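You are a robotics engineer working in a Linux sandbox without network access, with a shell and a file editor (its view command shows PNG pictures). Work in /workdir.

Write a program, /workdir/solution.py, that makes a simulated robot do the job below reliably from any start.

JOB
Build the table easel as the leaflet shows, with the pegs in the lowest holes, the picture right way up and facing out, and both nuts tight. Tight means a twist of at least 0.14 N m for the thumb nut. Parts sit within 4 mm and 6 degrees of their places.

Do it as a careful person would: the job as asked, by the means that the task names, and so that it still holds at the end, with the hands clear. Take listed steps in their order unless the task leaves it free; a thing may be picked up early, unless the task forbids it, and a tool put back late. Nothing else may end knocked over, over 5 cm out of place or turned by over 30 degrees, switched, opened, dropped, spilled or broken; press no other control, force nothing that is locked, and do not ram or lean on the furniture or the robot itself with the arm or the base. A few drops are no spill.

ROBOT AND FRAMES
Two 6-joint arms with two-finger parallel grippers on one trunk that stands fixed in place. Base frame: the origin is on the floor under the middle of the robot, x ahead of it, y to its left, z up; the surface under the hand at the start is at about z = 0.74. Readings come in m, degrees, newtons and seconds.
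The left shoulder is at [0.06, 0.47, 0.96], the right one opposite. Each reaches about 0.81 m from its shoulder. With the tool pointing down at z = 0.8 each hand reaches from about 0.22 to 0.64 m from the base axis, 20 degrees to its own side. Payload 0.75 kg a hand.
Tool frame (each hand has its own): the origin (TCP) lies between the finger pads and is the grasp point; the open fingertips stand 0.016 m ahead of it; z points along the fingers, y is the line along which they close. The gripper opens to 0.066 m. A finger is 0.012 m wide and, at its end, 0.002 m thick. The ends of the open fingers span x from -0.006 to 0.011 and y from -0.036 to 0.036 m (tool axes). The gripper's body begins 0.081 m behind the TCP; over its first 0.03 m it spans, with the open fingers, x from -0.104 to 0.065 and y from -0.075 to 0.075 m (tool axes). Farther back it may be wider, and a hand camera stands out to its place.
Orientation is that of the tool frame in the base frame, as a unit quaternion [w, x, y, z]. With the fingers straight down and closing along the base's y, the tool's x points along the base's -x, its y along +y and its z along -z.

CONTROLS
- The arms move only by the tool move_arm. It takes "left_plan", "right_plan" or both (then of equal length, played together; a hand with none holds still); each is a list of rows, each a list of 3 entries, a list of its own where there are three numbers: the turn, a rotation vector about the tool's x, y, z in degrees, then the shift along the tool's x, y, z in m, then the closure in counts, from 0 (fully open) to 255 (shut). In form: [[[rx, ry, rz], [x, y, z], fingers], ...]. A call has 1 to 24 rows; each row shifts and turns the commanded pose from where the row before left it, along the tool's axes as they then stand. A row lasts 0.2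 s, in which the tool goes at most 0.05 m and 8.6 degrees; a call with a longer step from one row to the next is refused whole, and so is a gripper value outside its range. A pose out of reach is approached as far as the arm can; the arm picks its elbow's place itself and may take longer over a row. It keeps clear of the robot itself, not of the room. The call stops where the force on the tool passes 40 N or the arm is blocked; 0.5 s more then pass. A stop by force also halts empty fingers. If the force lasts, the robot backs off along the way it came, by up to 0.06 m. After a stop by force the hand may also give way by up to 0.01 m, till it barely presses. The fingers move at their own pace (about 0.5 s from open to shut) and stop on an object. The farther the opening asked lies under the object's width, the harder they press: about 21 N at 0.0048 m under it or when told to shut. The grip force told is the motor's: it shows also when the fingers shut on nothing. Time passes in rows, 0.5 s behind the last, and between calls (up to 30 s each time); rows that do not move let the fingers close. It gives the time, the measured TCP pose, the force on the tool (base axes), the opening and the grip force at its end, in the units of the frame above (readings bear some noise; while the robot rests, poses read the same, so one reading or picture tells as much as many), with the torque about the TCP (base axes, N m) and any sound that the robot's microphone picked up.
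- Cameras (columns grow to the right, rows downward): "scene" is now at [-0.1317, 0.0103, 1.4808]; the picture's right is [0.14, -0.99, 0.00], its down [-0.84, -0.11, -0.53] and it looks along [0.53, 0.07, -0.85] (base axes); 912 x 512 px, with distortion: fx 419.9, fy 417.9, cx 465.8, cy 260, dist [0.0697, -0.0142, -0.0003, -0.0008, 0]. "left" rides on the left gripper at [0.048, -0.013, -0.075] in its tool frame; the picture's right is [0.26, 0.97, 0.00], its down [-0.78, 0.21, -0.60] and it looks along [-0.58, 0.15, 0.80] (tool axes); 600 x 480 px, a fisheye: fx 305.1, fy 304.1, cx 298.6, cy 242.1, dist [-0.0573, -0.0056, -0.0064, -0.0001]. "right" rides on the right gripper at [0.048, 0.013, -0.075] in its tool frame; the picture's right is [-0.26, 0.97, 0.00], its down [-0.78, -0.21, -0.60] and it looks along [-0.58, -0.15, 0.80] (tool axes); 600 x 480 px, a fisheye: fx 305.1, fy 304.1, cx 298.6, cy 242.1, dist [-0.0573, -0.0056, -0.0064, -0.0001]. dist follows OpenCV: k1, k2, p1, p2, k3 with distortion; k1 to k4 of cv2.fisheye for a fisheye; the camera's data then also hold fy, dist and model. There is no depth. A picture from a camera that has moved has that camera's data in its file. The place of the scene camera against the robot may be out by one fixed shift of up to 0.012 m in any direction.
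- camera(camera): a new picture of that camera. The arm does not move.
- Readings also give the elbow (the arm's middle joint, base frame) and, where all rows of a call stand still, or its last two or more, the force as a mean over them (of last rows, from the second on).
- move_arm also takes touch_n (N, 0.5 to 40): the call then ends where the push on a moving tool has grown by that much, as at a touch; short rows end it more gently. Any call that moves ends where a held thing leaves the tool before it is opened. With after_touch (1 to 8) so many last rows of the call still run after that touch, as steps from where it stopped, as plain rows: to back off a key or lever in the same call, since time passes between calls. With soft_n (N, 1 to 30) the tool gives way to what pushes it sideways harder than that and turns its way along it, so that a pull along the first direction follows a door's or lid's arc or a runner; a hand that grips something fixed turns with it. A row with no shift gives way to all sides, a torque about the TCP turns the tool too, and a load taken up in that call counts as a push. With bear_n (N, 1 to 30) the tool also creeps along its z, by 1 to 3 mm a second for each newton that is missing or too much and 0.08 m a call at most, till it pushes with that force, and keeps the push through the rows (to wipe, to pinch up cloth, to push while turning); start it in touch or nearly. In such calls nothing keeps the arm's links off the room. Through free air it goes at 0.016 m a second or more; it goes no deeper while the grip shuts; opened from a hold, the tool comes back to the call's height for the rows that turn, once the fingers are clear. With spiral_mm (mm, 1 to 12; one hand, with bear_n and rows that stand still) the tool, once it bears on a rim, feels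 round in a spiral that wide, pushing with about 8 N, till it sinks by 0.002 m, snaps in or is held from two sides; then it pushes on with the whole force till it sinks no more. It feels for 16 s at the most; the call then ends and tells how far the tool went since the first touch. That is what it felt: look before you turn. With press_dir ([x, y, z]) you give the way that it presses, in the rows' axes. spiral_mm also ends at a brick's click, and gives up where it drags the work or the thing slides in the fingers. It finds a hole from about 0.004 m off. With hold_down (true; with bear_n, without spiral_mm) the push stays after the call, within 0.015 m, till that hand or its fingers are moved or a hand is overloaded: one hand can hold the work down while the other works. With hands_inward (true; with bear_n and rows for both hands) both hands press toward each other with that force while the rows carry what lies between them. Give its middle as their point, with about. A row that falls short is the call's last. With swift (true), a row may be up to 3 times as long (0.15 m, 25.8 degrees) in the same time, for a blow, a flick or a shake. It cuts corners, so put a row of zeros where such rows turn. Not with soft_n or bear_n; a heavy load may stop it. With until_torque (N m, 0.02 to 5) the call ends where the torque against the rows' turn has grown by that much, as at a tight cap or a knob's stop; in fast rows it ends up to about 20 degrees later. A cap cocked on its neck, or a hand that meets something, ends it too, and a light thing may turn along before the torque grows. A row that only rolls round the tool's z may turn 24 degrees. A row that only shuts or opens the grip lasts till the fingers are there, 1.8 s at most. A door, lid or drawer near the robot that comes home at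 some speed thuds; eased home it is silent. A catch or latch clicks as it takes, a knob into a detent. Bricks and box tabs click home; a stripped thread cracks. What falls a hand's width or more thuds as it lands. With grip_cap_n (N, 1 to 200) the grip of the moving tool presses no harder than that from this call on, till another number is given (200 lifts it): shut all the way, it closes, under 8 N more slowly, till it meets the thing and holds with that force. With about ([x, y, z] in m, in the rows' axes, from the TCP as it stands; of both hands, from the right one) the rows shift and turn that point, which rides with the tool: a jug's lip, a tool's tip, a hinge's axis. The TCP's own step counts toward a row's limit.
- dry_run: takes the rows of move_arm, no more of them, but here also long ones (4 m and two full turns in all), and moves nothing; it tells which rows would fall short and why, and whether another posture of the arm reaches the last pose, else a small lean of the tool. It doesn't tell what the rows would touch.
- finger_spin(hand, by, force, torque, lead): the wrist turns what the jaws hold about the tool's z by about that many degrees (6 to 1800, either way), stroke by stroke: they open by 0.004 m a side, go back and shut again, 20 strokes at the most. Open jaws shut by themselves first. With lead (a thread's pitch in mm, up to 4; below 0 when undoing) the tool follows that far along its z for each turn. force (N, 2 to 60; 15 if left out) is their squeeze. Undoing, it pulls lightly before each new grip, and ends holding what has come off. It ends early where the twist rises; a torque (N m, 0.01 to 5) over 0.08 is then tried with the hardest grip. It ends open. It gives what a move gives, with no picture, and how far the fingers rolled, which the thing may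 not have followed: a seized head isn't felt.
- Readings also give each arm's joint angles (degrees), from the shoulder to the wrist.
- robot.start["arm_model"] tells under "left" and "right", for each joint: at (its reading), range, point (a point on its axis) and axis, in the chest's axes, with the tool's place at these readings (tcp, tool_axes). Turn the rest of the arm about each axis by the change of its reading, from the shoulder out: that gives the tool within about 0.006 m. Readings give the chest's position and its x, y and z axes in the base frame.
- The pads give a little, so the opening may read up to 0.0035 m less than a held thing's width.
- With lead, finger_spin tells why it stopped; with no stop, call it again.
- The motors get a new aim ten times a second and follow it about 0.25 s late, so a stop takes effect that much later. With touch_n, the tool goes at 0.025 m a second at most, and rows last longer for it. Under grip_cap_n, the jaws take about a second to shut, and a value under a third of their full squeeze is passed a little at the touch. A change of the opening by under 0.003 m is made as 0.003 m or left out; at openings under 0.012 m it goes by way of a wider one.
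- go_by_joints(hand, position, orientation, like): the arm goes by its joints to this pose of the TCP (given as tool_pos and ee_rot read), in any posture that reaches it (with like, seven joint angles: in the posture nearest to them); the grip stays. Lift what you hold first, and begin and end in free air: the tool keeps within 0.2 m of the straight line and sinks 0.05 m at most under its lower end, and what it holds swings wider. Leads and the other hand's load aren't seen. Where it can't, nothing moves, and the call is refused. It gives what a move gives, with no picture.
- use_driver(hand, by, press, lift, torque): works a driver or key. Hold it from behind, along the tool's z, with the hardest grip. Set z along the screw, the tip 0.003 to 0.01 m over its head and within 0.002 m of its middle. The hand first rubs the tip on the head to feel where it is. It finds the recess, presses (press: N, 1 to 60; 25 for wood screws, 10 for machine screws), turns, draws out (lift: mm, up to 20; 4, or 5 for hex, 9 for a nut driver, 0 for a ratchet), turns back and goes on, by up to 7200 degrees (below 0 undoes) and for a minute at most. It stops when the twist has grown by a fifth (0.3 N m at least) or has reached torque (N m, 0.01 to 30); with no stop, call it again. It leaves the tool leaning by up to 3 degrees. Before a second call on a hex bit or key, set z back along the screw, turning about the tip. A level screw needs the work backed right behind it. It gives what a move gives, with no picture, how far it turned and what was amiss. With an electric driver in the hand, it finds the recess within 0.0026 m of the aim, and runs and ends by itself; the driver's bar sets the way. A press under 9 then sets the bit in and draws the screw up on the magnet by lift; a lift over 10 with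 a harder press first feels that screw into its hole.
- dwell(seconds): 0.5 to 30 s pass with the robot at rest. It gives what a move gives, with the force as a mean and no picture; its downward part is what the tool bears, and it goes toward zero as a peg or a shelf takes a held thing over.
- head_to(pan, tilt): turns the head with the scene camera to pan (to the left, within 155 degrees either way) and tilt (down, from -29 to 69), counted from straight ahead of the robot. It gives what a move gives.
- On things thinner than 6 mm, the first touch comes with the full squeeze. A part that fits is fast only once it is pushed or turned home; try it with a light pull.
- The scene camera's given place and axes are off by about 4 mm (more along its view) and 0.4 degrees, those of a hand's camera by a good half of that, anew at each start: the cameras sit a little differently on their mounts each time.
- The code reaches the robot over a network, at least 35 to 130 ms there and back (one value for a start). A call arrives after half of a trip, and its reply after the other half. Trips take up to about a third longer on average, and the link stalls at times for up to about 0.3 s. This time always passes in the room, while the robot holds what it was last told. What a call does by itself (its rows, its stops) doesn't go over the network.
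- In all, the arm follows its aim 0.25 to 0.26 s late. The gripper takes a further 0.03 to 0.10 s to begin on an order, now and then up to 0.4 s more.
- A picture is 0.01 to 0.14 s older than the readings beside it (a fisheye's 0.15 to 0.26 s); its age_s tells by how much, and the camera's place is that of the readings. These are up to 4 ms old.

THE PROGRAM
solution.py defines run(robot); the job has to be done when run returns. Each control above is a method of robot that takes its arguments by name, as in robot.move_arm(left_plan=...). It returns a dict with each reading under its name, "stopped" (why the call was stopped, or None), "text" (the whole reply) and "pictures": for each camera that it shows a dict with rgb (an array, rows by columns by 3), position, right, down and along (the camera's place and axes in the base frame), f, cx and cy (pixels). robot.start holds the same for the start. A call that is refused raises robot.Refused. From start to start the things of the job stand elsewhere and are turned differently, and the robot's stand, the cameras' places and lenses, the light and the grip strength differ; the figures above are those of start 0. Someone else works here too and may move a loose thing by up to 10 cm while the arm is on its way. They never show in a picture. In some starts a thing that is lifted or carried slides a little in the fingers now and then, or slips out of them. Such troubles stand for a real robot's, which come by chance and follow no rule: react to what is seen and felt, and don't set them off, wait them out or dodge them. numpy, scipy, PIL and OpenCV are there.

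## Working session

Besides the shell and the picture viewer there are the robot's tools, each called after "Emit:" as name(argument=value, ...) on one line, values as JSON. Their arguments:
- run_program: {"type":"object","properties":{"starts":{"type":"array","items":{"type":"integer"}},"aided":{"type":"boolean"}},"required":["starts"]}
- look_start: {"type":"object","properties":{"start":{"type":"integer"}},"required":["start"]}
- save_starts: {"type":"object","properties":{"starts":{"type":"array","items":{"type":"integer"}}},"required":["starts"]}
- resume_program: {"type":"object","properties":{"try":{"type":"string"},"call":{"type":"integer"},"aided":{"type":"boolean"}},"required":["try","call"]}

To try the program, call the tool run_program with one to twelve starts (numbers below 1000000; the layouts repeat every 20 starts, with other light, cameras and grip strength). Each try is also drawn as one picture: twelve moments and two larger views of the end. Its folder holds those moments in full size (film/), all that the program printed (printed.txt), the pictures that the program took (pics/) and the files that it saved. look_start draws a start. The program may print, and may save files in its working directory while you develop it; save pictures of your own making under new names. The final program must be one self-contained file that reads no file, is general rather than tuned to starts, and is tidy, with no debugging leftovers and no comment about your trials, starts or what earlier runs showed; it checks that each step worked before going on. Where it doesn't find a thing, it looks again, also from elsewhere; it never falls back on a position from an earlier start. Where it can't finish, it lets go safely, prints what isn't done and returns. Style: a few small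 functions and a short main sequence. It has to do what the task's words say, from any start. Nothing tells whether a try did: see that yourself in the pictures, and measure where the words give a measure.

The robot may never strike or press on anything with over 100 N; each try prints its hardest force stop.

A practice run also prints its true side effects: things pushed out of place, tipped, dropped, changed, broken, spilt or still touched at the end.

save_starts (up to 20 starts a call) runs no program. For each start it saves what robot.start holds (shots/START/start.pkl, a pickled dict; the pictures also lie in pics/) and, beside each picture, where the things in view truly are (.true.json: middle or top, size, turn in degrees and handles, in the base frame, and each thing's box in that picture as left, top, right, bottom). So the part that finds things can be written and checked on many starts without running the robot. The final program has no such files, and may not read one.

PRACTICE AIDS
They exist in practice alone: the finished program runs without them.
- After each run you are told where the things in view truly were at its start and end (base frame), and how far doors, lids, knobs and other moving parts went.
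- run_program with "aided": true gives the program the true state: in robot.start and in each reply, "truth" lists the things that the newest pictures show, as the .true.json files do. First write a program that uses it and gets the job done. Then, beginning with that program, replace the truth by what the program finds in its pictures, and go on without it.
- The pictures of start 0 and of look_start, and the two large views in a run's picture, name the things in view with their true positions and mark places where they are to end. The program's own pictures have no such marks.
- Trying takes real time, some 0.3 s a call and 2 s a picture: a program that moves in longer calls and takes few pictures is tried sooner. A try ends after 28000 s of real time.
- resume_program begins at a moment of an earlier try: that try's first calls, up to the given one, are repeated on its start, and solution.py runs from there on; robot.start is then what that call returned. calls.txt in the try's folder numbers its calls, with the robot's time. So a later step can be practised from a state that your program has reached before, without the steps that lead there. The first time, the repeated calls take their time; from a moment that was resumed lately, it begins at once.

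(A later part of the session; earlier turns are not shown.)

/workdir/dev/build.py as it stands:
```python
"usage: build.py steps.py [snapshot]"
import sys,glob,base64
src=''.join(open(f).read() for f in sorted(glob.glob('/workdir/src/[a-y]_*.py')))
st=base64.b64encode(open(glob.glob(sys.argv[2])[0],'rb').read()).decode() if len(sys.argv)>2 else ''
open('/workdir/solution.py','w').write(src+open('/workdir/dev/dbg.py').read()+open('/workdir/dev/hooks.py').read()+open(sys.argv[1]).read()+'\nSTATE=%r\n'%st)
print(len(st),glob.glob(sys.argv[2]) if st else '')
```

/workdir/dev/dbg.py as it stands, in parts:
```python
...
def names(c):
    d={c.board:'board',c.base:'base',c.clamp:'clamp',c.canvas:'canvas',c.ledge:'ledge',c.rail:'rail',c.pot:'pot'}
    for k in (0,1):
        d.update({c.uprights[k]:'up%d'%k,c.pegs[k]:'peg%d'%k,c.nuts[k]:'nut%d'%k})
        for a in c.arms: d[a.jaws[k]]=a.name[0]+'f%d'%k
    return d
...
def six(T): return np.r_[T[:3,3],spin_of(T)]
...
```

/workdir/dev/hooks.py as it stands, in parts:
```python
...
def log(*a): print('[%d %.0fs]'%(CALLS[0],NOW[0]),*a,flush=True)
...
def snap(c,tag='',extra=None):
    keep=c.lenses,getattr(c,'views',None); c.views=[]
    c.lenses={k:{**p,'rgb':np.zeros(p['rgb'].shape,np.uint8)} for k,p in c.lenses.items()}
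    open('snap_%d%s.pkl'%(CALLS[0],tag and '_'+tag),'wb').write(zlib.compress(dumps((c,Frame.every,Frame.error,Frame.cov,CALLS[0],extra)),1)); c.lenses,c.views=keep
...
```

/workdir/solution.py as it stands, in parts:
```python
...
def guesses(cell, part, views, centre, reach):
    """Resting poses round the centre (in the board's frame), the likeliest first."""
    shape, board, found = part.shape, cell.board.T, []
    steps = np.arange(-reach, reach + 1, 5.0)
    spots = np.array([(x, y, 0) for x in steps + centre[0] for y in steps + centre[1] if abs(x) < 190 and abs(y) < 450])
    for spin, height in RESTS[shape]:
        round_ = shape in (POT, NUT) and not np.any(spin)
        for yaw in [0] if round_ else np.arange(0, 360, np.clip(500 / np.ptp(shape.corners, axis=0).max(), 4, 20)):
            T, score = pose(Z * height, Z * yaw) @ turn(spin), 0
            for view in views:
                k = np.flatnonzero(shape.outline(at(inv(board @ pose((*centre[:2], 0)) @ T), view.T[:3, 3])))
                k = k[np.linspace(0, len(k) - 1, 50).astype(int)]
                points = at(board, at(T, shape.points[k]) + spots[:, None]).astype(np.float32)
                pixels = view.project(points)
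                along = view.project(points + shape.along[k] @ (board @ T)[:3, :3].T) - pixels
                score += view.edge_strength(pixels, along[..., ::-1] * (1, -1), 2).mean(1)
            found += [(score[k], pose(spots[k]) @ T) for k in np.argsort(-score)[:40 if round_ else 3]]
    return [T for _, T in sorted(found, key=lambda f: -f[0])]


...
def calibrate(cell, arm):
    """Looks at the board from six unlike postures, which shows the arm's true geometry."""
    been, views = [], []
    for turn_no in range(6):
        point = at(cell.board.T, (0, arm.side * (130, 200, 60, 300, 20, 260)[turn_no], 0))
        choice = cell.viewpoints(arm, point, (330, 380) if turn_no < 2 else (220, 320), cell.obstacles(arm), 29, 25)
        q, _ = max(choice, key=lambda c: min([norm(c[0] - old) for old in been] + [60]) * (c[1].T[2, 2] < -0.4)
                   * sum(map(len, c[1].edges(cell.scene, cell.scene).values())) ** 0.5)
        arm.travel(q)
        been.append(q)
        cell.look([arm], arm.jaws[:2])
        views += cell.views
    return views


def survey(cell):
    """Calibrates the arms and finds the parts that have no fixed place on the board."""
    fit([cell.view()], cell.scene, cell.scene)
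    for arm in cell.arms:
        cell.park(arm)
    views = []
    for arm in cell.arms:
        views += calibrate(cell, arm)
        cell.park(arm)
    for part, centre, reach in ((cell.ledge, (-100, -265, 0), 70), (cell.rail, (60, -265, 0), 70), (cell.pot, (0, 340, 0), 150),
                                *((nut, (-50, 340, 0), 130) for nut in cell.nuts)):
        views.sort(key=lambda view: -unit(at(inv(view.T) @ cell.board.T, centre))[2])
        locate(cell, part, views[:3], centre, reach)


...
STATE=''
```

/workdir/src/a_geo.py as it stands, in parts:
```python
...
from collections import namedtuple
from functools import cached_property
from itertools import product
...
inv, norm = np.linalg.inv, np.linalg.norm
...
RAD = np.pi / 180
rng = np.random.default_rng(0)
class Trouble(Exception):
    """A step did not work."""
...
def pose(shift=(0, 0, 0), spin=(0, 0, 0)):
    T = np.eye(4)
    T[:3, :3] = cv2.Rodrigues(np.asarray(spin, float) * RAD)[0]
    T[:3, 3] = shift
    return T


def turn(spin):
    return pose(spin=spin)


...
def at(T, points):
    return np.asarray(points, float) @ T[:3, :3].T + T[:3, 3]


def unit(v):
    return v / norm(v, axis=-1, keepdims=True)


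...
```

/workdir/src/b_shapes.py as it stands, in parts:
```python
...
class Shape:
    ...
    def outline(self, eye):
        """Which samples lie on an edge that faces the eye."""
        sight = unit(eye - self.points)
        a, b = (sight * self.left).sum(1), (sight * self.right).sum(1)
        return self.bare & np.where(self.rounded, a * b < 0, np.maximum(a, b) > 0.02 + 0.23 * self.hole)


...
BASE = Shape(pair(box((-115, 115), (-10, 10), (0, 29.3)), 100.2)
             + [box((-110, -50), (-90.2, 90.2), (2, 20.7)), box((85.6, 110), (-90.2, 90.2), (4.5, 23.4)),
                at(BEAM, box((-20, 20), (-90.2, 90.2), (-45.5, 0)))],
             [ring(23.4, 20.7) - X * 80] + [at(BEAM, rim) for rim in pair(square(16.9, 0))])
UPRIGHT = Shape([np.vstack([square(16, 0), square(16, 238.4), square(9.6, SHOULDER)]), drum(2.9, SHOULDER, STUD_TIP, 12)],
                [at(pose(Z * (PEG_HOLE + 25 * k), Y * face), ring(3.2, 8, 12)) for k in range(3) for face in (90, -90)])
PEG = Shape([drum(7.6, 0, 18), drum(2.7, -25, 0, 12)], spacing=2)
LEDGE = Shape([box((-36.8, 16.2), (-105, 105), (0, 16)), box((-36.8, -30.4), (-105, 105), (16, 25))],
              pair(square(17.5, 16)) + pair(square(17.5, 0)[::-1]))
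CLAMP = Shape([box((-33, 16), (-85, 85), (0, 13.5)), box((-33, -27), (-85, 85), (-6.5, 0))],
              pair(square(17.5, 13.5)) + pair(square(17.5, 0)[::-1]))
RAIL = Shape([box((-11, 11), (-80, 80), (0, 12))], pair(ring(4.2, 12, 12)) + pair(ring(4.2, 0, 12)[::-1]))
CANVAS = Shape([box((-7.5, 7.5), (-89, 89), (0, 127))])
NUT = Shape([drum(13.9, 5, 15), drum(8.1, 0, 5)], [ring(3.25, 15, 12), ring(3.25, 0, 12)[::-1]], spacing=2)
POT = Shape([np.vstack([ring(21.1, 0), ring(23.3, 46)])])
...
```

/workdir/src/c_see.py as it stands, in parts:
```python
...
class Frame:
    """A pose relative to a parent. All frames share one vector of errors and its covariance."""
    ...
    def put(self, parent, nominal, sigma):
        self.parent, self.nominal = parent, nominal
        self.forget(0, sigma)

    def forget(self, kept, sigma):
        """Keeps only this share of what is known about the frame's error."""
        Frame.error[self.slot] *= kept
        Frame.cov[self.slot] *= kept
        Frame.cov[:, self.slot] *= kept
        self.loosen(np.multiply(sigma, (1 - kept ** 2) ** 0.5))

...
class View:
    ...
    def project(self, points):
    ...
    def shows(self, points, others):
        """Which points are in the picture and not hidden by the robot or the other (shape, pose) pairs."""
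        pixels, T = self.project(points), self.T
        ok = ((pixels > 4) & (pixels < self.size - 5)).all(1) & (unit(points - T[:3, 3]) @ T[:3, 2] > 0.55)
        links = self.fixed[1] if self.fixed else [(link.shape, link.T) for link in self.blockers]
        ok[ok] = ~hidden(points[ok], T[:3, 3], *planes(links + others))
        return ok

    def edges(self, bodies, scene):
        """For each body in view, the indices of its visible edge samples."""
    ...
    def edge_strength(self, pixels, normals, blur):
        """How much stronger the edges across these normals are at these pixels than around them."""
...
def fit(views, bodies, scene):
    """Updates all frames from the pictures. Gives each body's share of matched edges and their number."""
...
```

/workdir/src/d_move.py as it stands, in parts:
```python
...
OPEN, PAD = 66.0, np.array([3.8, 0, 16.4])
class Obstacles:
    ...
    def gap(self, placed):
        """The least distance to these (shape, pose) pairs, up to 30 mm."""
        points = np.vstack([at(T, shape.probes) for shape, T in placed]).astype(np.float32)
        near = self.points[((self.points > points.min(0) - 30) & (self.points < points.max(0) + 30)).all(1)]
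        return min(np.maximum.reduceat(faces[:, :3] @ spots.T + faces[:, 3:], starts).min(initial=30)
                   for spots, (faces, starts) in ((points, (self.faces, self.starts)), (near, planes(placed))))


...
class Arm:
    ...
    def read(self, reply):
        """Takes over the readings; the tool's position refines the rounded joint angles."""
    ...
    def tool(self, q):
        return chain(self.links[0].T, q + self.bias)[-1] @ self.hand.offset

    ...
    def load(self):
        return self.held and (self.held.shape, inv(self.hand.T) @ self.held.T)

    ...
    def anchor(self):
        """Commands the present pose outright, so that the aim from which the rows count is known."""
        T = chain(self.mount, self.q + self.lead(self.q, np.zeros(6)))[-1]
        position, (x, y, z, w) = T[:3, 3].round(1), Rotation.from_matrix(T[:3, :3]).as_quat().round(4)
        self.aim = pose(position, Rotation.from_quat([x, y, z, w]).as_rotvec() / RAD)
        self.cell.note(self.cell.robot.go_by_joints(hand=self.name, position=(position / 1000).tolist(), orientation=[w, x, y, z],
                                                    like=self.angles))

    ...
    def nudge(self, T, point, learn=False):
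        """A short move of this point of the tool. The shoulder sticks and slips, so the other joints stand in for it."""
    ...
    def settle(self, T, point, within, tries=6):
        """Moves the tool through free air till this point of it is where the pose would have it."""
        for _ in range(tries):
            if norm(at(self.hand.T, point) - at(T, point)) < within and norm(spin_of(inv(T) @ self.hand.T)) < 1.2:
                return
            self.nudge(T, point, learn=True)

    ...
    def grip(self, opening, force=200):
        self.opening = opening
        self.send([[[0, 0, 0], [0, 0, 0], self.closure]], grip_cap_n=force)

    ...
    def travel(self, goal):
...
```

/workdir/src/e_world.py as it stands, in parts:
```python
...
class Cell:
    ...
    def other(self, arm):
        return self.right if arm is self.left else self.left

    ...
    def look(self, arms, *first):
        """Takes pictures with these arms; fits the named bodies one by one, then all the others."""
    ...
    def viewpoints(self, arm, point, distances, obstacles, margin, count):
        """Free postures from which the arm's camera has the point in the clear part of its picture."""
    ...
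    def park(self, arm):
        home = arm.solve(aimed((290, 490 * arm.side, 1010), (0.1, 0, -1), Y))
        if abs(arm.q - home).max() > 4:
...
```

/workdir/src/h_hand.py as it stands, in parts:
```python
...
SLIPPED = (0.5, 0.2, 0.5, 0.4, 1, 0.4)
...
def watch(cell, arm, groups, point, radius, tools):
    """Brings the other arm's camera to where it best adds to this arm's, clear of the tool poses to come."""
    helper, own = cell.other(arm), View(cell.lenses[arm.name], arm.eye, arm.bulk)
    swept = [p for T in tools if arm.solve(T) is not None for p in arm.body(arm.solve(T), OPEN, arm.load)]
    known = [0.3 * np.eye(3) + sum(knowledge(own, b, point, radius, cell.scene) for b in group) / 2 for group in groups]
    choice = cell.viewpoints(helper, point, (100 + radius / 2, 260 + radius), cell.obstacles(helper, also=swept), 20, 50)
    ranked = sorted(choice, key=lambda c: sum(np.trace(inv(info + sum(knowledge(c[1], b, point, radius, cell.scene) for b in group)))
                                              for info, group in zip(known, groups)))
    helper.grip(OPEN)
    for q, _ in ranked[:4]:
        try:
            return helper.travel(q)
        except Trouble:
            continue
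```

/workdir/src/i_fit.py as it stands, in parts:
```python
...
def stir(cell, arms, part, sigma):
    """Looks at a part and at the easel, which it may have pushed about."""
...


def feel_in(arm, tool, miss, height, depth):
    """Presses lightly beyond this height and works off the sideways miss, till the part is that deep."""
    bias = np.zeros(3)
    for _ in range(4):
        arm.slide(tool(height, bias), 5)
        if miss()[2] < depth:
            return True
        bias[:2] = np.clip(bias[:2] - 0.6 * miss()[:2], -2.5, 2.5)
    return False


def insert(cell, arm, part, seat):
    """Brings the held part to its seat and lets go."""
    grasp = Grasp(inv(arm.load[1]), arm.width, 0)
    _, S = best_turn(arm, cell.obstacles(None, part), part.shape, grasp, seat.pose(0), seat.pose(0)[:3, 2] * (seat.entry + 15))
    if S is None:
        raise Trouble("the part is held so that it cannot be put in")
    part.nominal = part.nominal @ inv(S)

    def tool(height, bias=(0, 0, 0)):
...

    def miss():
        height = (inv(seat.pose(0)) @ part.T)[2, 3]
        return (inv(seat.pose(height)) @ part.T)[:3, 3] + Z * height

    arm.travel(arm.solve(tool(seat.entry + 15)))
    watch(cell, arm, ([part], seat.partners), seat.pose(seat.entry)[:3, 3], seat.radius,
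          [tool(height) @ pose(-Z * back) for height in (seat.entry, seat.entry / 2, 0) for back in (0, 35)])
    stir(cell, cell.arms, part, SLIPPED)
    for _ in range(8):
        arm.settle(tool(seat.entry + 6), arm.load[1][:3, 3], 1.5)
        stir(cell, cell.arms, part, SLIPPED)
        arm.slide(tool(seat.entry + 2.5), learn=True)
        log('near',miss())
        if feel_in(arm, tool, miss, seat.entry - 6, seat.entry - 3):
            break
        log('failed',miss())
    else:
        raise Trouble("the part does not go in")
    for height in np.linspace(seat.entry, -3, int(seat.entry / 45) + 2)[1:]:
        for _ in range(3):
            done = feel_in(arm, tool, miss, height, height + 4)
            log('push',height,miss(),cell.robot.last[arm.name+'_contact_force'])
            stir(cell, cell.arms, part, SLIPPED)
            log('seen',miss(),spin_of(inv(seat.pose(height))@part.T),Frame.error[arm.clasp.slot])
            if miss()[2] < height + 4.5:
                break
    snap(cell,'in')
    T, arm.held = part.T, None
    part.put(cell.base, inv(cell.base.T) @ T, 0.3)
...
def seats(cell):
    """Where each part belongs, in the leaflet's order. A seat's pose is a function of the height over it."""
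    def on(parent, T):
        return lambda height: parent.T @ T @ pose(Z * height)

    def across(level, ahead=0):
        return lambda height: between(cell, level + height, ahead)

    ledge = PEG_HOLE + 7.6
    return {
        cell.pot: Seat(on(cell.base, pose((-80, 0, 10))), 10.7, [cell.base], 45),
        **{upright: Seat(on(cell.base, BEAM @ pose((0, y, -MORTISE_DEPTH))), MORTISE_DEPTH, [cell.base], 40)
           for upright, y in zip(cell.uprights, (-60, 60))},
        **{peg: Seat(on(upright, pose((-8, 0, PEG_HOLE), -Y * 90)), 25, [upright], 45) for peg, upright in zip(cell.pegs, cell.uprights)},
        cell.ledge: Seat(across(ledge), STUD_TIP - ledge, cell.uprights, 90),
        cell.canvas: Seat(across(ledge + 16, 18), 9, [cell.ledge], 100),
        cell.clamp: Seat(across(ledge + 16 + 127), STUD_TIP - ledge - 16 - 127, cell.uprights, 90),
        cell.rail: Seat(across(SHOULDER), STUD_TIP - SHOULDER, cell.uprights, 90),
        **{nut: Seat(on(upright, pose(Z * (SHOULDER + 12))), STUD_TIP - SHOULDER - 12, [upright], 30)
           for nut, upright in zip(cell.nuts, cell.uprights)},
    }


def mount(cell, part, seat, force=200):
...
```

```bash
cd /workdir/src; cat > f_find.py <<'E'


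# ---------------------------------------------------------------- finding things

FLAT = np.zeros(3)
RESTS = {BASE: [(FLAT, 0)], LEDGE: [(FLAT, 0)], CANVAS: [(FLAT, 0)], CLAMP: [(FLAT, 9.5), (Y * 7, 2.5)],
         RAIL: [(FLAT, 0), (FLAT, 9), (Y * 90, 11)], POT: [(FLAT, 0), (Y * 87, 21)], PEG: [(Y * 90, 7.6)],
         NUT: [(FLAT, 0), (X * 180, 15), (Y * 90, 13.5)],
         UPRIGHT: [(spin, height) for spin in (Y * 90, np.full(3, 69.28)) for height in (8, 20)]}


def guesses(cell, shape, views, centre, reach):
    """Resting poses round the centre (in the board's frame), the likeliest first."""
    board, found, steps = cell.board.T, [], np.arange(-reach, reach + 1, 5.0)
    spots = np.array([(x, y, -9 * (abs(x) > 165 or abs(y) > 405)) for x in steps + centre[0] for y in steps + centre[1]])
    for spin, height in RESTS[shape]:
        round_ = shape in (POT, NUT) and not spin[1]
        for yaw in [0] if round_ else np.arange(0, 360, np.clip(500 / np.ptp(shape.corners, axis=0).max(), 4, 20)):
            T, score = pose(Z * height, Z * yaw) @ turn(spin), 0
            T = pose(-at(T, shape.middle) * (1, 1, 0)) @ T
            for view in views:
                k = np.flatnonzero(shape.outline(at(inv(board @ pose((*centre[:2], 0)) @ T), view.T[:3, 3])))
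                k = k[np.linspace(0, len(k) - 1, 40).astype(int)]
                points = at(board, at(T, shape.points[k]) + spots[:, None])
                pixels = view.project(points)
                along = view.project(points + shape.along[k] @ (board @ T)[:3, :3].T) - pixels
                score += view.edge_strength(pixels, along[..., ::-1] * (1, -1), 2).mean(1)
            found += [(score[k], pose(spots[k]) @ T) for k in np.argsort(-score)[:40 if round_ else 3]]
    return [T for _, T in sorted(found, key=lambda f: -f[0])]


def locate(cell, part, views, centre, reach):
    """Tries to make out a part round the centre, lying flat or else tilted, and puts it in the scene."""
    shape, obstacles, tried, best = part.shape, cell.obstacles(None, cell.board), [], (0.58, None, None)
    tilt = 14 if shape in (POT, NUT, PEG) else 3
    for T in guesses(cell, shape, views, centre, reach):
        if len(tried) == 8:
            break
        alike = any(norm(at(T, shape.corners) - at(old, shape.corners), axis=1).max() < 12 for old in tried)
        taken = any(norm(at(other.T, other.shape.middle) - at(cell.board.T @ T, shape.middle)) < 18 for other in cell.scene[1:])
        if not alike and not taken and obstacles.gap([(shape, cell.board.T @ pose(Z * 4) @ T)]) > -5:
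            tried.append(T)
            for sigma, doubt in (((4, 4, 0.5, 0.5, 0.5, 3), 0), ((4, 4, 4, tilt, tilt, 3), 0.06)):
                part.lay(cell.board, T, sigma)
                share, count = fit(views, [part], cell.scene + [part])[part]
                if share * count / (count + 25) - doubt > best[0]:
                    best = share * count / (count + 25) - doubt, inv(cell.board.T) @ part.T, np.minimum(sigma, (1.5,) * 3 + (3, 3, 1))
    if best[1] is not None:
        part.lay(cell.board, *best[1:])
        fit(views, [part], cell.scene + [part])
        cell.scene.append(part)
    log('locate',names(cell)[part],round(best[0],2),six(inv(cell.board.T)@part.T))
    return part in cell.scene


def seek(cell, part, centre, reach):
    """Looks for a part round the centre from ever new sides."""
    if part in cell.scene:
        cell.scene.remove(part)
    point, views = at(cell.board.T, (*centre[:2], 0)), []
    arm = min((a for a in cell.arms if not a.held), key=lambda a: norm(a.mount[:3, 3] - point))
    spots = point + rng.uniform(-reach, reach, (300, 3)) * (1, 1, 0) + Z * 8
    worth, others = np.exp(-(norm(spots - point, axis=1) / reach) ** 2), [(b.shape, b.T) for b in cell.scene]
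    cell.park(cell.other(arm))
    arm.grip(OPEN)
    for _ in range(6):
        choice = cell.viewpoints(arm, rng.choice(spots, p=worth / worth.sum()), (190, 330), cell.obstacles(arm), 29, 25)
        ranked = sorted(choice, key=lambda c: -worth @ c[1].shows(spots, others) * (c[1].T[2, 3] > 900)
                        * min([norm(c[1].T[:3, 3] - view.T[:3, 3]) for view in views] + [120]))
        arm.visit([q for q, _ in ranked])
        cell.look([arm])
        views += cell.views
        worth = worth * np.where(views[-1].shows(spots, others), 0.5, 1)
        if len(views) > 1 and locate(cell, part, views[-3:], centre, reach):
            return
    raise Trouble("a part is not to be found")


def calibrate(cell, arm):
    """Looks at the board from six unlike postures, which shows the arm's true geometry."""
    been, views = [], []
    for y, distances in zip((130, 200, 60, 300, 20, 260), [(330, 380)] * 2 + [(220, 320)] * 4):
        choice = cell.viewpoints(arm, at(cell.board.T, Y * y * arm.side), distances, cell.obstacles(arm), 29, 25)
        ranked = sorted(choice, key=lambda c: -min([norm(c[0] - old) for old in been] + [60]) * (c[1].T[2, 2] < -0.4)
                        * sum(map(len, c[1].edges(cell.scene, cell.scene).values())) ** 0.5)
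        arm.visit([q for q, _ in ranked])
        been.append(arm.q)
        cell.look([arm], arm.jaws[:2])
        views += cell.views
    return views


def survey(cell):
    """Calibrates the arms and finds the parts that have no fixed place on the board."""
    fit([cell.view()], cell.scene, cell.scene)
    for arm in cell.arms:
        arm.anchor()
        cell.park(arm)
    views = []
    for arm in cell.arms:
        views += calibrate(cell, arm)
        cell.park(arm)
    for part, centre, reach in ((cell.ledge, (-100, -265, 0), 70), (cell.rail, (60, -265, 0), 70), (cell.pot, (0, 340, 0), 150),
                                *((nut, (-50, 340, 0), 130) for nut in cell.nuts)):
        views.sort(key=lambda view: -unit(at(inv(view.T) @ cell.board.T, centre))[2])
        if not locate(cell, part, views[:3], centre, reach):
            seek(cell, part, centre, reach)
E
python - <<'E'
s=open('c_see.py').read()
s=s.replace('''    def forget(self''','''    def lay(self, parent, nominal, sigma):
        """The same, with sigma along the parent's axes and about the shape's middle."""
        self.put(parent, nominal, 0)
        back, middle = nominal[:3, :3].T, self.shape.middle
        root = np.block([[back, np.cross(middle, back.T).T * RAD], [np.zeros((3, 3)), back]]) * sigma
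        Frame.cov[self.slot, self.slot] = root @ root.T

    def forget(self''')
open('c_see.py','w').write(s)
s=open('d_move.py').read()
s+='''
    def visit(self, goals):
        """Goes to the first of these postures to which there is a way."""
        for goal in goals[:4]:
            with suppress(Trouble):
                return self.travel(goal)
'''
open('d_move.py','w').write(s)
s=open('a_geo.py').read()
s=s.replace("from functools","from contextlib import suppress\nfrom functools")
open('a_geo.py','w').write(s)
s=open('h_hand.py').read()
s=s[:s.index("    for q, _ in ranked[:4]")]+"    helper.visit([q for q, _ in ranked])\n"
open('h_hand.py','w').write(s)
s=open('i_fit.py').read()
old=s[s.index("def feel_in"):s.index("def insert")]
s=s.replace(old,'''def feel_in(arm, tool, miss, tip, height, depth):
    """Presses lightly beyond this height and works off the sideways miss, till the part is that deep."""
    bias = np.zeros(3)
    for _ in range(3):
        arm.nudge(tool(height, bias), tip)
        log('  felt',miss())
        if miss()[2] < depth:
            return True
        bias[:2] = np.clip(bias[:2] - 0.6 * miss()[:2], -2, 2)
    return False


''')
old=s[s.index("    for _ in range(8):"):s.index("    else:\n        raise Trouble(\"the part does not")]
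s=s.replace(old,'''    for attempt in range(16):
        if attempt % 2 == 0:
            arm.settle(tool(seat.entry + 5), tip(), 2)
            stir(cell, cell.arms, part, SLIPPED)
        arm.settle(tool(seat.entry + 2.5), tip(), 1.2, 4)
        log('near',miss(),Frame.error[arm.clasp.slot])
        if feel_in(arm, tool, miss, tip(), seat.entry - 5, seat.entry - 2.5):
            break
        arm.nudge(tool(seat.entry + 3), tip())
''')
s=s.replace("feel_in(arm, tool, miss, height, height + 4)","feel_in(arm, tool, miss, tip(), height, height + 4)")
s=s.replace("""    def miss():""","""    def tip():
        return at(arm.load[1], Z * part.shape.corners[:, 2].min())

    def miss():""")
s=s.replace("pose((-80, 0, 10))), 10.7","pose((-80, 0, 7.2))), 13.5")
open('i_fit.py','w').write(s)
E
cd ../dev; cat > s4.py <<'E'
def steps(c):
    if not STATE: survey(c); snap(c,'survey')
    for part,seat in list(seats(c).items())[:6]:
        if part.parent is not c.base: mount(c,part,seat,10 if part is c.pot else 200); snap(c,names(c)[part])
E
python build.py s4.py
```

```text
0 
```

Emit:
run_program(starts=[5])

```text
start 5: the program ran to its end; ended at 596 s after 371 calls; force stops 0; side effects: none; picture: runs/015_start5/film.png
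truly, at the start (base frame, m): easel upright middle [0.478, 0.115, 0.769], turned -90.0 degrees; ledge peg middle [0.528, 0.293, 0.777], turned -90.0 degrees; easel upright middle [0.478, 0.165, 0.769], turned -90.0 degrees; ledge peg middle [0.528, 0.237, 0.777], turned -90.0 degrees; canvas ledge middle [0.393, -0.315, 0.761], turned -90.0 degrees; flower canvas middle [0.614, -0.315, 0.812], turned -90.0 degrees; canvas clamp bar middle [0.477, -0.315, 0.762], turned -90.0 degrees; easel head rail middle [0.549, -0.315, 0.764], turned -90.0 degrees; blue dipper pot middle [0.563, 0.367, 0.768], turned 116.0 degrees; thumb nut middle [0.361, 0.212, 0.756], turned 100.0 degrees; thumb nut middle [0.472, 0.294, 0.756], turned -156.0 degrees; easel base middle [0.519, -0.05, 0.776], turned -90.0 degrees; easel work board middle [0.489, -0.05, 0.764], turned -90.0 degrees
truly, at the end (base frame, m): easel upright middle [0.572, -0.113, 0.897], turned -92.0 degrees; ledge peg middle [0.506, 0.008, 0.766], turned -99.0 degrees; easel upright middle [0.576, 0.007, 0.897], turned 88.0 degrees; ledge peg middle [0.548, -0.111, 0.831], turned -81.0 degrees; canvas ledge middle [0.394, -0.315, 0.761], turned -90.0 degrees; flower canvas middle [0.614, -0.316, 0.812], turned -90.0 degrees; canvas clamp bar middle [0.478, -0.315, 0.762], turned -90.0 degrees; easel head rail middle [0.549, -0.315, 0.764], turned -90.0 degrees; blue dipper pot middle [0.462, -0.049, 0.779], turned 97.0 degrees; thumb nut middle [0.363, 0.212, 0.756], turned 100.0 degrees; thumb nut middle [0.474, 0.294, 0.756], turned -156.0 degrees; easel base middle [0.542, -0.051, 0.776], turned -92.0 degrees; easel work board middle [0.49, -0.05, 0.764], turned -90.0 degrees; blue tray middle [0.749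, -0.235, 0.752], turned -90.0 degrees; easel leaflet middle [0.827, 0.133, 0.873], turned -102.0 degrees
l', 'r'] peg0 0.55/96 base 0.32/971 up0 0.34/284 up1 0.33/160 pot 0.31/89
[307 509s] seen [-0.07 -1.08  2.29] [ 1.82 -2.6   0.45] [-0.81 -0.53 -0.   -1.   -1.38 -0.21]
[308 512s]   felt [ 0.54 -1.43 -0.8 ]
[308 512s] push -3.0 [ 0.54 -1.43 -0.8 ] [-8.7, 11.5, 5.4]
[312 513s] look ['l', 'r'] peg0 0.51/83 base 0.36/981 up0 0.37/292 up1 0.36/130 pot 0.39/84
[312 513s] seen [ 1.21 -0.66 -1.51] [ 1.22 -0.29  1.28] [-0.73 -0.44  0.37 -0.22 -2.66 -1.59]
[318 519s] look ['l', 'r'] peg0 0.71/98 base 0.37/1113 up0 0.44/310 up1 0.29/274 pot 0.35/110
[318 519s] final [ 0.81 -1.13 -1.65] [ 0.89 -2.39  1.48] base [30.65 -0.09  0.16 -0.03 -0.03  0.33]
[318 519s] plan peg1 10.606493681093713 [('left', array([-3.,  0.,  8.]), array([-0.7,  0. , -0.7]))]
[327 542s] look ['l'] peg1 0.80/59
[330 544s] look ['l'] peg1 0.69/59
[337 551s] look ['l'] peg1 0.65/81
[349 578s] look ['l', 'r'] peg1 0.71/132 base 0.31/1419 up0 0.42/228 up1 0.30/311 peg0 0.69/95 pot 0.15/52
[357 584s] look ['l', 'r'] peg1 0.73/132 base 0.30/1384 up0 0.44/223 up1 0.29/313 peg0 0.77/96 pot 0.30/56
[359 586s] near [ 0.44  0.55 27.07] [ 1.31 -0.12 -0.25 -0.83 -3.06 -0.63]
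[360 587s]   felt [-3.    0.79 20.02]
[361 589s]   felt [-3.97 -0.52 -1.29]
[361 589s] push -3.0 [-3.97 -0.52 -1.29] [-10.7, 10.5, 3.5]
[365 590s] look ['l', 'r'] peg1 0.69/64 base 0.26/1294 up0 0.28/221 up1 0.20/288 peg0 0.36/99 pot 0.18/61 canvas 0.34/110
[365 590s] seen [-3.19 -0.88 -0.57] [ 0.4   0.54 -0.43] [ 1.66 -0.16 -0.64 -0.44 -3.32 -0.58]
[371 596s] look ['l', 'r'] peg1 0.35/111 base 0.28/1379 up0 0.32/247 up1 0.14/320 peg0 0.25/99 pot 0.22/72
y", line 1177, in run
    try: steps(c)
         ~~~~~^^^
  File "solution.py", line 1183, in steps
    if part.parent is not c.base: mount(c,part,seat,10 if part is c.pot else 200); snap(c,names(c)[part])
                                  ~~~~~^^^^^^^^^^^^^^^^^^^^^^^^^^^^^^^^^^^^^^^^^^
  File "solution.py", line 1102, in mount
    insert(cell, arm, part, seat)
    ~~~~~~^^^^^^^^^^^^^^^^^^^^^^^
  File "solution.py", line 1071, in insert
    stir(cell, cell.arms, part, (1, 1, 1, 1, 1, 1))
    ~~~~^^^^^^^^^^^^^^^^^^^^^^^^^^^^^^^^^^^^^^^^^^^
  File "solution.py", line 1011, in stir
    sight(cell, arms, part, sigma, [other for other in cell.easel if other is not part])
    ~~~~~^^^^^^^^^^^^^^^^^^^^^^^^^^^^^^^^^^^^^^^^^^^^^^^^^^^^^^^^^^^^^^^^^^^^^^^^^^^^^^^
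  File "solution.py", line 926, in sight
    raise Trouble("a part is not where it was")
<run_path>.Trouble: a part is not where it was
```

```bash
cd /workdir/runs/015_start5; sed -n '13,120p' printed.txt | cut -c1-170 | grep -v "look \['[lr]'\]"
```

```text
[70 143s] locate ledge 0.84 [ -86.93 -263.98    0.06    0.29   -0.13   -0.21]
[70 143s] locate rail 0.84 [  58.97 -265.9     9.15    0.45   -0.41    0.07]
[70 143s] locate pot 0.75 [ 76.6  410.74  -1.76 -17.24   2.17  -0.73]
[70 143s] locate nut0 0.79 [-126.25  263.79    0.56   -0.08    0.31    0.1 ]
[70 143s] locate nut1 0.65 [-14.15 345.22   0.95  -0.18  -0.12   0.94]
[70 143s] plan pot 5.1680844183689425 [('left', array([ 2., -2., 30.]), array([ 0.4, -0.4, -0.9]))]
[100 218s] look ['l', 'r'] pot 0.81/194 base 0.89/1368
[107 224s] look ['l', 'r'] pot 0.78/194 base 0.88/1322
[111 228s] near [-2.56  3.45 12.55] [ 0.08  0.71  0.05 -0.56  0.1   0.2 ]
[112 229s]   felt [-0.86  1.03  6.99]
[113 230s]   felt [ 0.24 -0.94 -0.5 ]
[113 230s] push -3.0 [ 0.24 -0.94 -0.5 ] [-8.2, 9.8, 5.3]
[117 231s] look ['l', 'r'] pot 0.83/135 base 0.85/1252
[117 231s] seen [ 0.21 -0.88  0.36] [-0.71 -0.37 -0.01] [ 0.19  0.59 -0.53 -0.65 -0.31  0.27]
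[123 237s] look ['l', 'r'] pot 0.81/140 base 0.90/1531
[123 237s] final [-0.19 -0.58  0.66] [-0.02  0.69  0.3 ] base [29.91  1.03  0.11  0.   -0.04 -0.1 ]
[123 237s] plan up0 16.001600451684496 [('left', array([ -5.,   0., 134.]), array([-1. ,  0. , -0.3])), ('right', array([ 5.,  0., 99.]), array([ 1. ,  0. , -0.3]))]
[156 288s] look ['r', 'l'] up0 0.91/410
[163 294s] look ['r', 'l'] up0 0.87/446
[184 335s] look ['l', 'r'] up0 0.91/476 base 0.88/585 pot 0.87/54
[191 341s] look ['l', 'r'] up0 0.90/466 base 0.87/582 pot 0.88/50
[191 341s] near [-0.38 -0.15 40.7 ] [-0.08  0.13  0.3   0.07 -0.06  0.03]
[192 343s]   felt [-0.42 -0.08 28.89]
[193 345s]   felt [ 0.62 -0.08 -0.02]
[193 345s] push -3.0 [ 0.62 -0.08 -0.02] [1.7, 0.7, 6.3]
[197 346s] look ['l', 'r'] up0 0.90/373 base 0.82/647 pot 0.89/44
[197 346s] seen [ 0.12  0.21 -0.18] [0.05 0.05 0.49] [-0.09  0.12  0.32  0.44 -0.48  0.01]
[203 352s] look ['l', 'r'] up0 0.94/363 base 0.86/801 pot 0.82/72
[203 352s] final [ 0.42  0.48 -0.31] [0.02 0.07 2.02] base [29.98 -0.04  0.11 -0.03  0.02 -0.01]
[203 352s] plan up1 4.963409056720875 [('left', array([ -5.,   0., 134.]), array([-1. ,  0. , -0.3]))]
[234 417s] look ['l', 'r'] up1 0.89/537 base 0.92/622 up0 0.98/223 pot 0.84/79
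[239 421s] look ['l', 'r'] up1 0.86/537 base 0.91/595 up0 0.97/228 pot 0.84/69 peg0 0.49/98
[239 421s] near [-0.59  0.82 39.74] [-0.27 -0.02  0.18  0.05 -0.23  0.14]
[240 423s]   felt [-0.33  1.23 28.18]
[241 425s]   felt [1.   0.29 0.14]
[241 425s] push -3.0 [1.   0.29 0.14] [0.2, -1.2, 5.7]
[245 426s] look ['l', 'r'] up1 0.90/447 base 0.91/592 up0 0.95/235 pot 0.90/58
[245 426s] seen [-0.35  0.21 -0.23] [ 0.13  0.62 -0.18] [-0.4   0.02  0.33 -0.   -0.7   0.29]
[251 433s] look ['l', 'r'] up1 0.85/479 base 0.88/713 up0 0.99/289 pot 0.74/99
[251 433s] final [-0.37 -0.18 -0.42] [ 0.07  0.74 -0.2 ] base [30.07  0.01  0.14 -0.01  0.01 -0.1 ]
[251 433s] plan peg0 11.443059670421432 [('left', array([-3.,  1.,  8.]), array([-0.7,  0.2, -0.7]))]
[281 489s] look ['l', 'r'] peg0 0.74/114 base 0.76/1004 up0 0.93/303 up1 0.90/309 pot 0.86/114
[288 494s] look ['l', 'r'] peg0 0.72/115 base 0.80/1010 up0 0.91/304 up1 0.88/311 pot 0.81/107
[292 498s] near [ 0.27  0.43 27.43] [-0.98 -0.56  0.04 -1.34  2.06  0.35]
[293 499s]   felt [-1.83 -2.03 23.46]
[294 500s]   felt [-1.81 -0.58 23.18]
[295 501s]   felt [-1.03 -0.42 22.73]
[298 503s] near [-0.62  0.03 27.64] [-0.98 -0.56  0.04 -1.34  2.06  0.35]
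[299 504s]   felt [-2.21  0.4  23.43]
[300 505s]   felt [ 0.01 -1.43 22.32]
[301 506s]   felt [-0.6  -4.91  2.34]
[302 507s]   felt [-0.21 -1.92  2.42]
[303 508s]   felt [-0.05 -1.3   1.6 ]
[303 508s] push -3.0 [-0.05 -1.3   1.6 ] [2.9, -9.1, -0.1]
[307 509s] look ['l', 'r'] peg0 0.55/96 base 0.32/971 up0 0.34/284 up1 0.33/160 pot 0.31/89
[307 509s] seen [-0.07 -1.08  2.29] [ 1.82 -2.6   0.45] [-0.81 -0.53 -0.   -1.   -1.38 -0.21]
[308 512s]   felt [ 0.54 -1.43 -0.8 ]
[308 512s] push -3.0 [ 0.54 -1.43 -0.8 ] [-8.7, 11.5, 5.4]
[312 513s] look ['l', 'r'] peg0 0.51/83 base 0.36/981 up0 0.37/292 up1 0.36/130 pot 0.39/84
[312 513s] seen [ 1.21 -0.66 -1.51] [ 1.22 -0.29  1.28] [-0.73 -0.44  0.37 -0.22 -2.66 -1.59]
[318 519s] look ['l', 'r'] peg0 0.71/98 base 0.37/1113 up0 0.44/310 up1 0.29/274 pot 0.35/110
[318 519s] final [ 0.81 -1.13 -1.65] [ 0.89 -2.39  1.48] base [30.65 -0.09  0.16 -0.03 -0.03  0.33]
[318 519s] plan peg1 10.606493681093713 [('left', array([-3.,  0.,  8.]), array([-0.7,  0. , -0.7]))]
[349 578s] look ['l', 'r'] peg1 0.71/132 base 0.31/1419 up0 0.42/228 up1 0.30/311 peg0 0.69/95 pot 0.15/52
[357 584s] look ['l', 'r'] peg1 0.73/132 base 0.30/1384 up0 0.44/223 up1 0.29/313 peg0 0.77/96 pot 0.30/56
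[359 586s] near [ 0.44  0.55 27.07] [ 1.31 -0.12 -0.25 -0.83 -3.06 -0.63]
[360 587s]   felt [-3.    0.79 20.02]
[361 589s]   felt [-3.97 -0.52 -1.29]
[361 589s] push -3.0 [-3.97 -0.52 -1.29] [-10.7, 10.5, 3.5]
[365 590s] look ['l', 'r'] peg1 0.69/64 base 0.26/1294 up0 0.28/221 up1 0.20/288 peg0 0.36/99 pot 0.18/61 canvas 0.34/110
[365 590s] seen [-3.19 -0.88 -0.57] [ 0.4   0.54 -0.43] [ 1.66 -0.16 -0.64 -0.44 -3.32 -0.58]
[371 596s] look ['l', 'r'] peg1 0.35/111 base 0.28/1379 up0 0.32/247 up1 0.14/320 peg0 0.25/99 pot 0.22/72
y", line 1177, in run
    try: steps(c)
         ~~~~~^^^
  File "solution.py", line 1183, in steps
    if part.parent is not c.base: mount(c,part,seat,10 if part is c.pot else 200); snap(c,names(c)[part])
                                  ~~~~~^^^^^^^^^^^^^^^^^^^^^^^^^^^^^^^^^^^^^^^^^^
  File "solution.py", line 1102, in mount
    insert(cell, arm, part, seat)
    ~~~~~~^^^^^^^^^^^^^^^^^^^^^^^
  File "solution.py", line 1071, in insert
    stir(cell, cell.arms, part, (1, 1, 1, 1, 1, 1))
    ~~~~^^^^^^^^^^^^^^^^^^^^^^^^^^^^^^^^^^^^^^^^^^^
  File "solution.py", line 1011, in stir
    sight(cell, arms, part, sigma, [other for other in cell.easel if other is not part])
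    ~~~~~^^^^^^^^^^^^^^^^^^^^^^^^^^^^^^^^^^^^^^^^^^^^^^^^^^^^^^^^^^^^^^^^^^^^^^^^^^^^^^^
  File "solution.py", line 926, in sight
    raise Trouble("a part is not where it was")
<run_path>.Trouble: a part is not where it was
```

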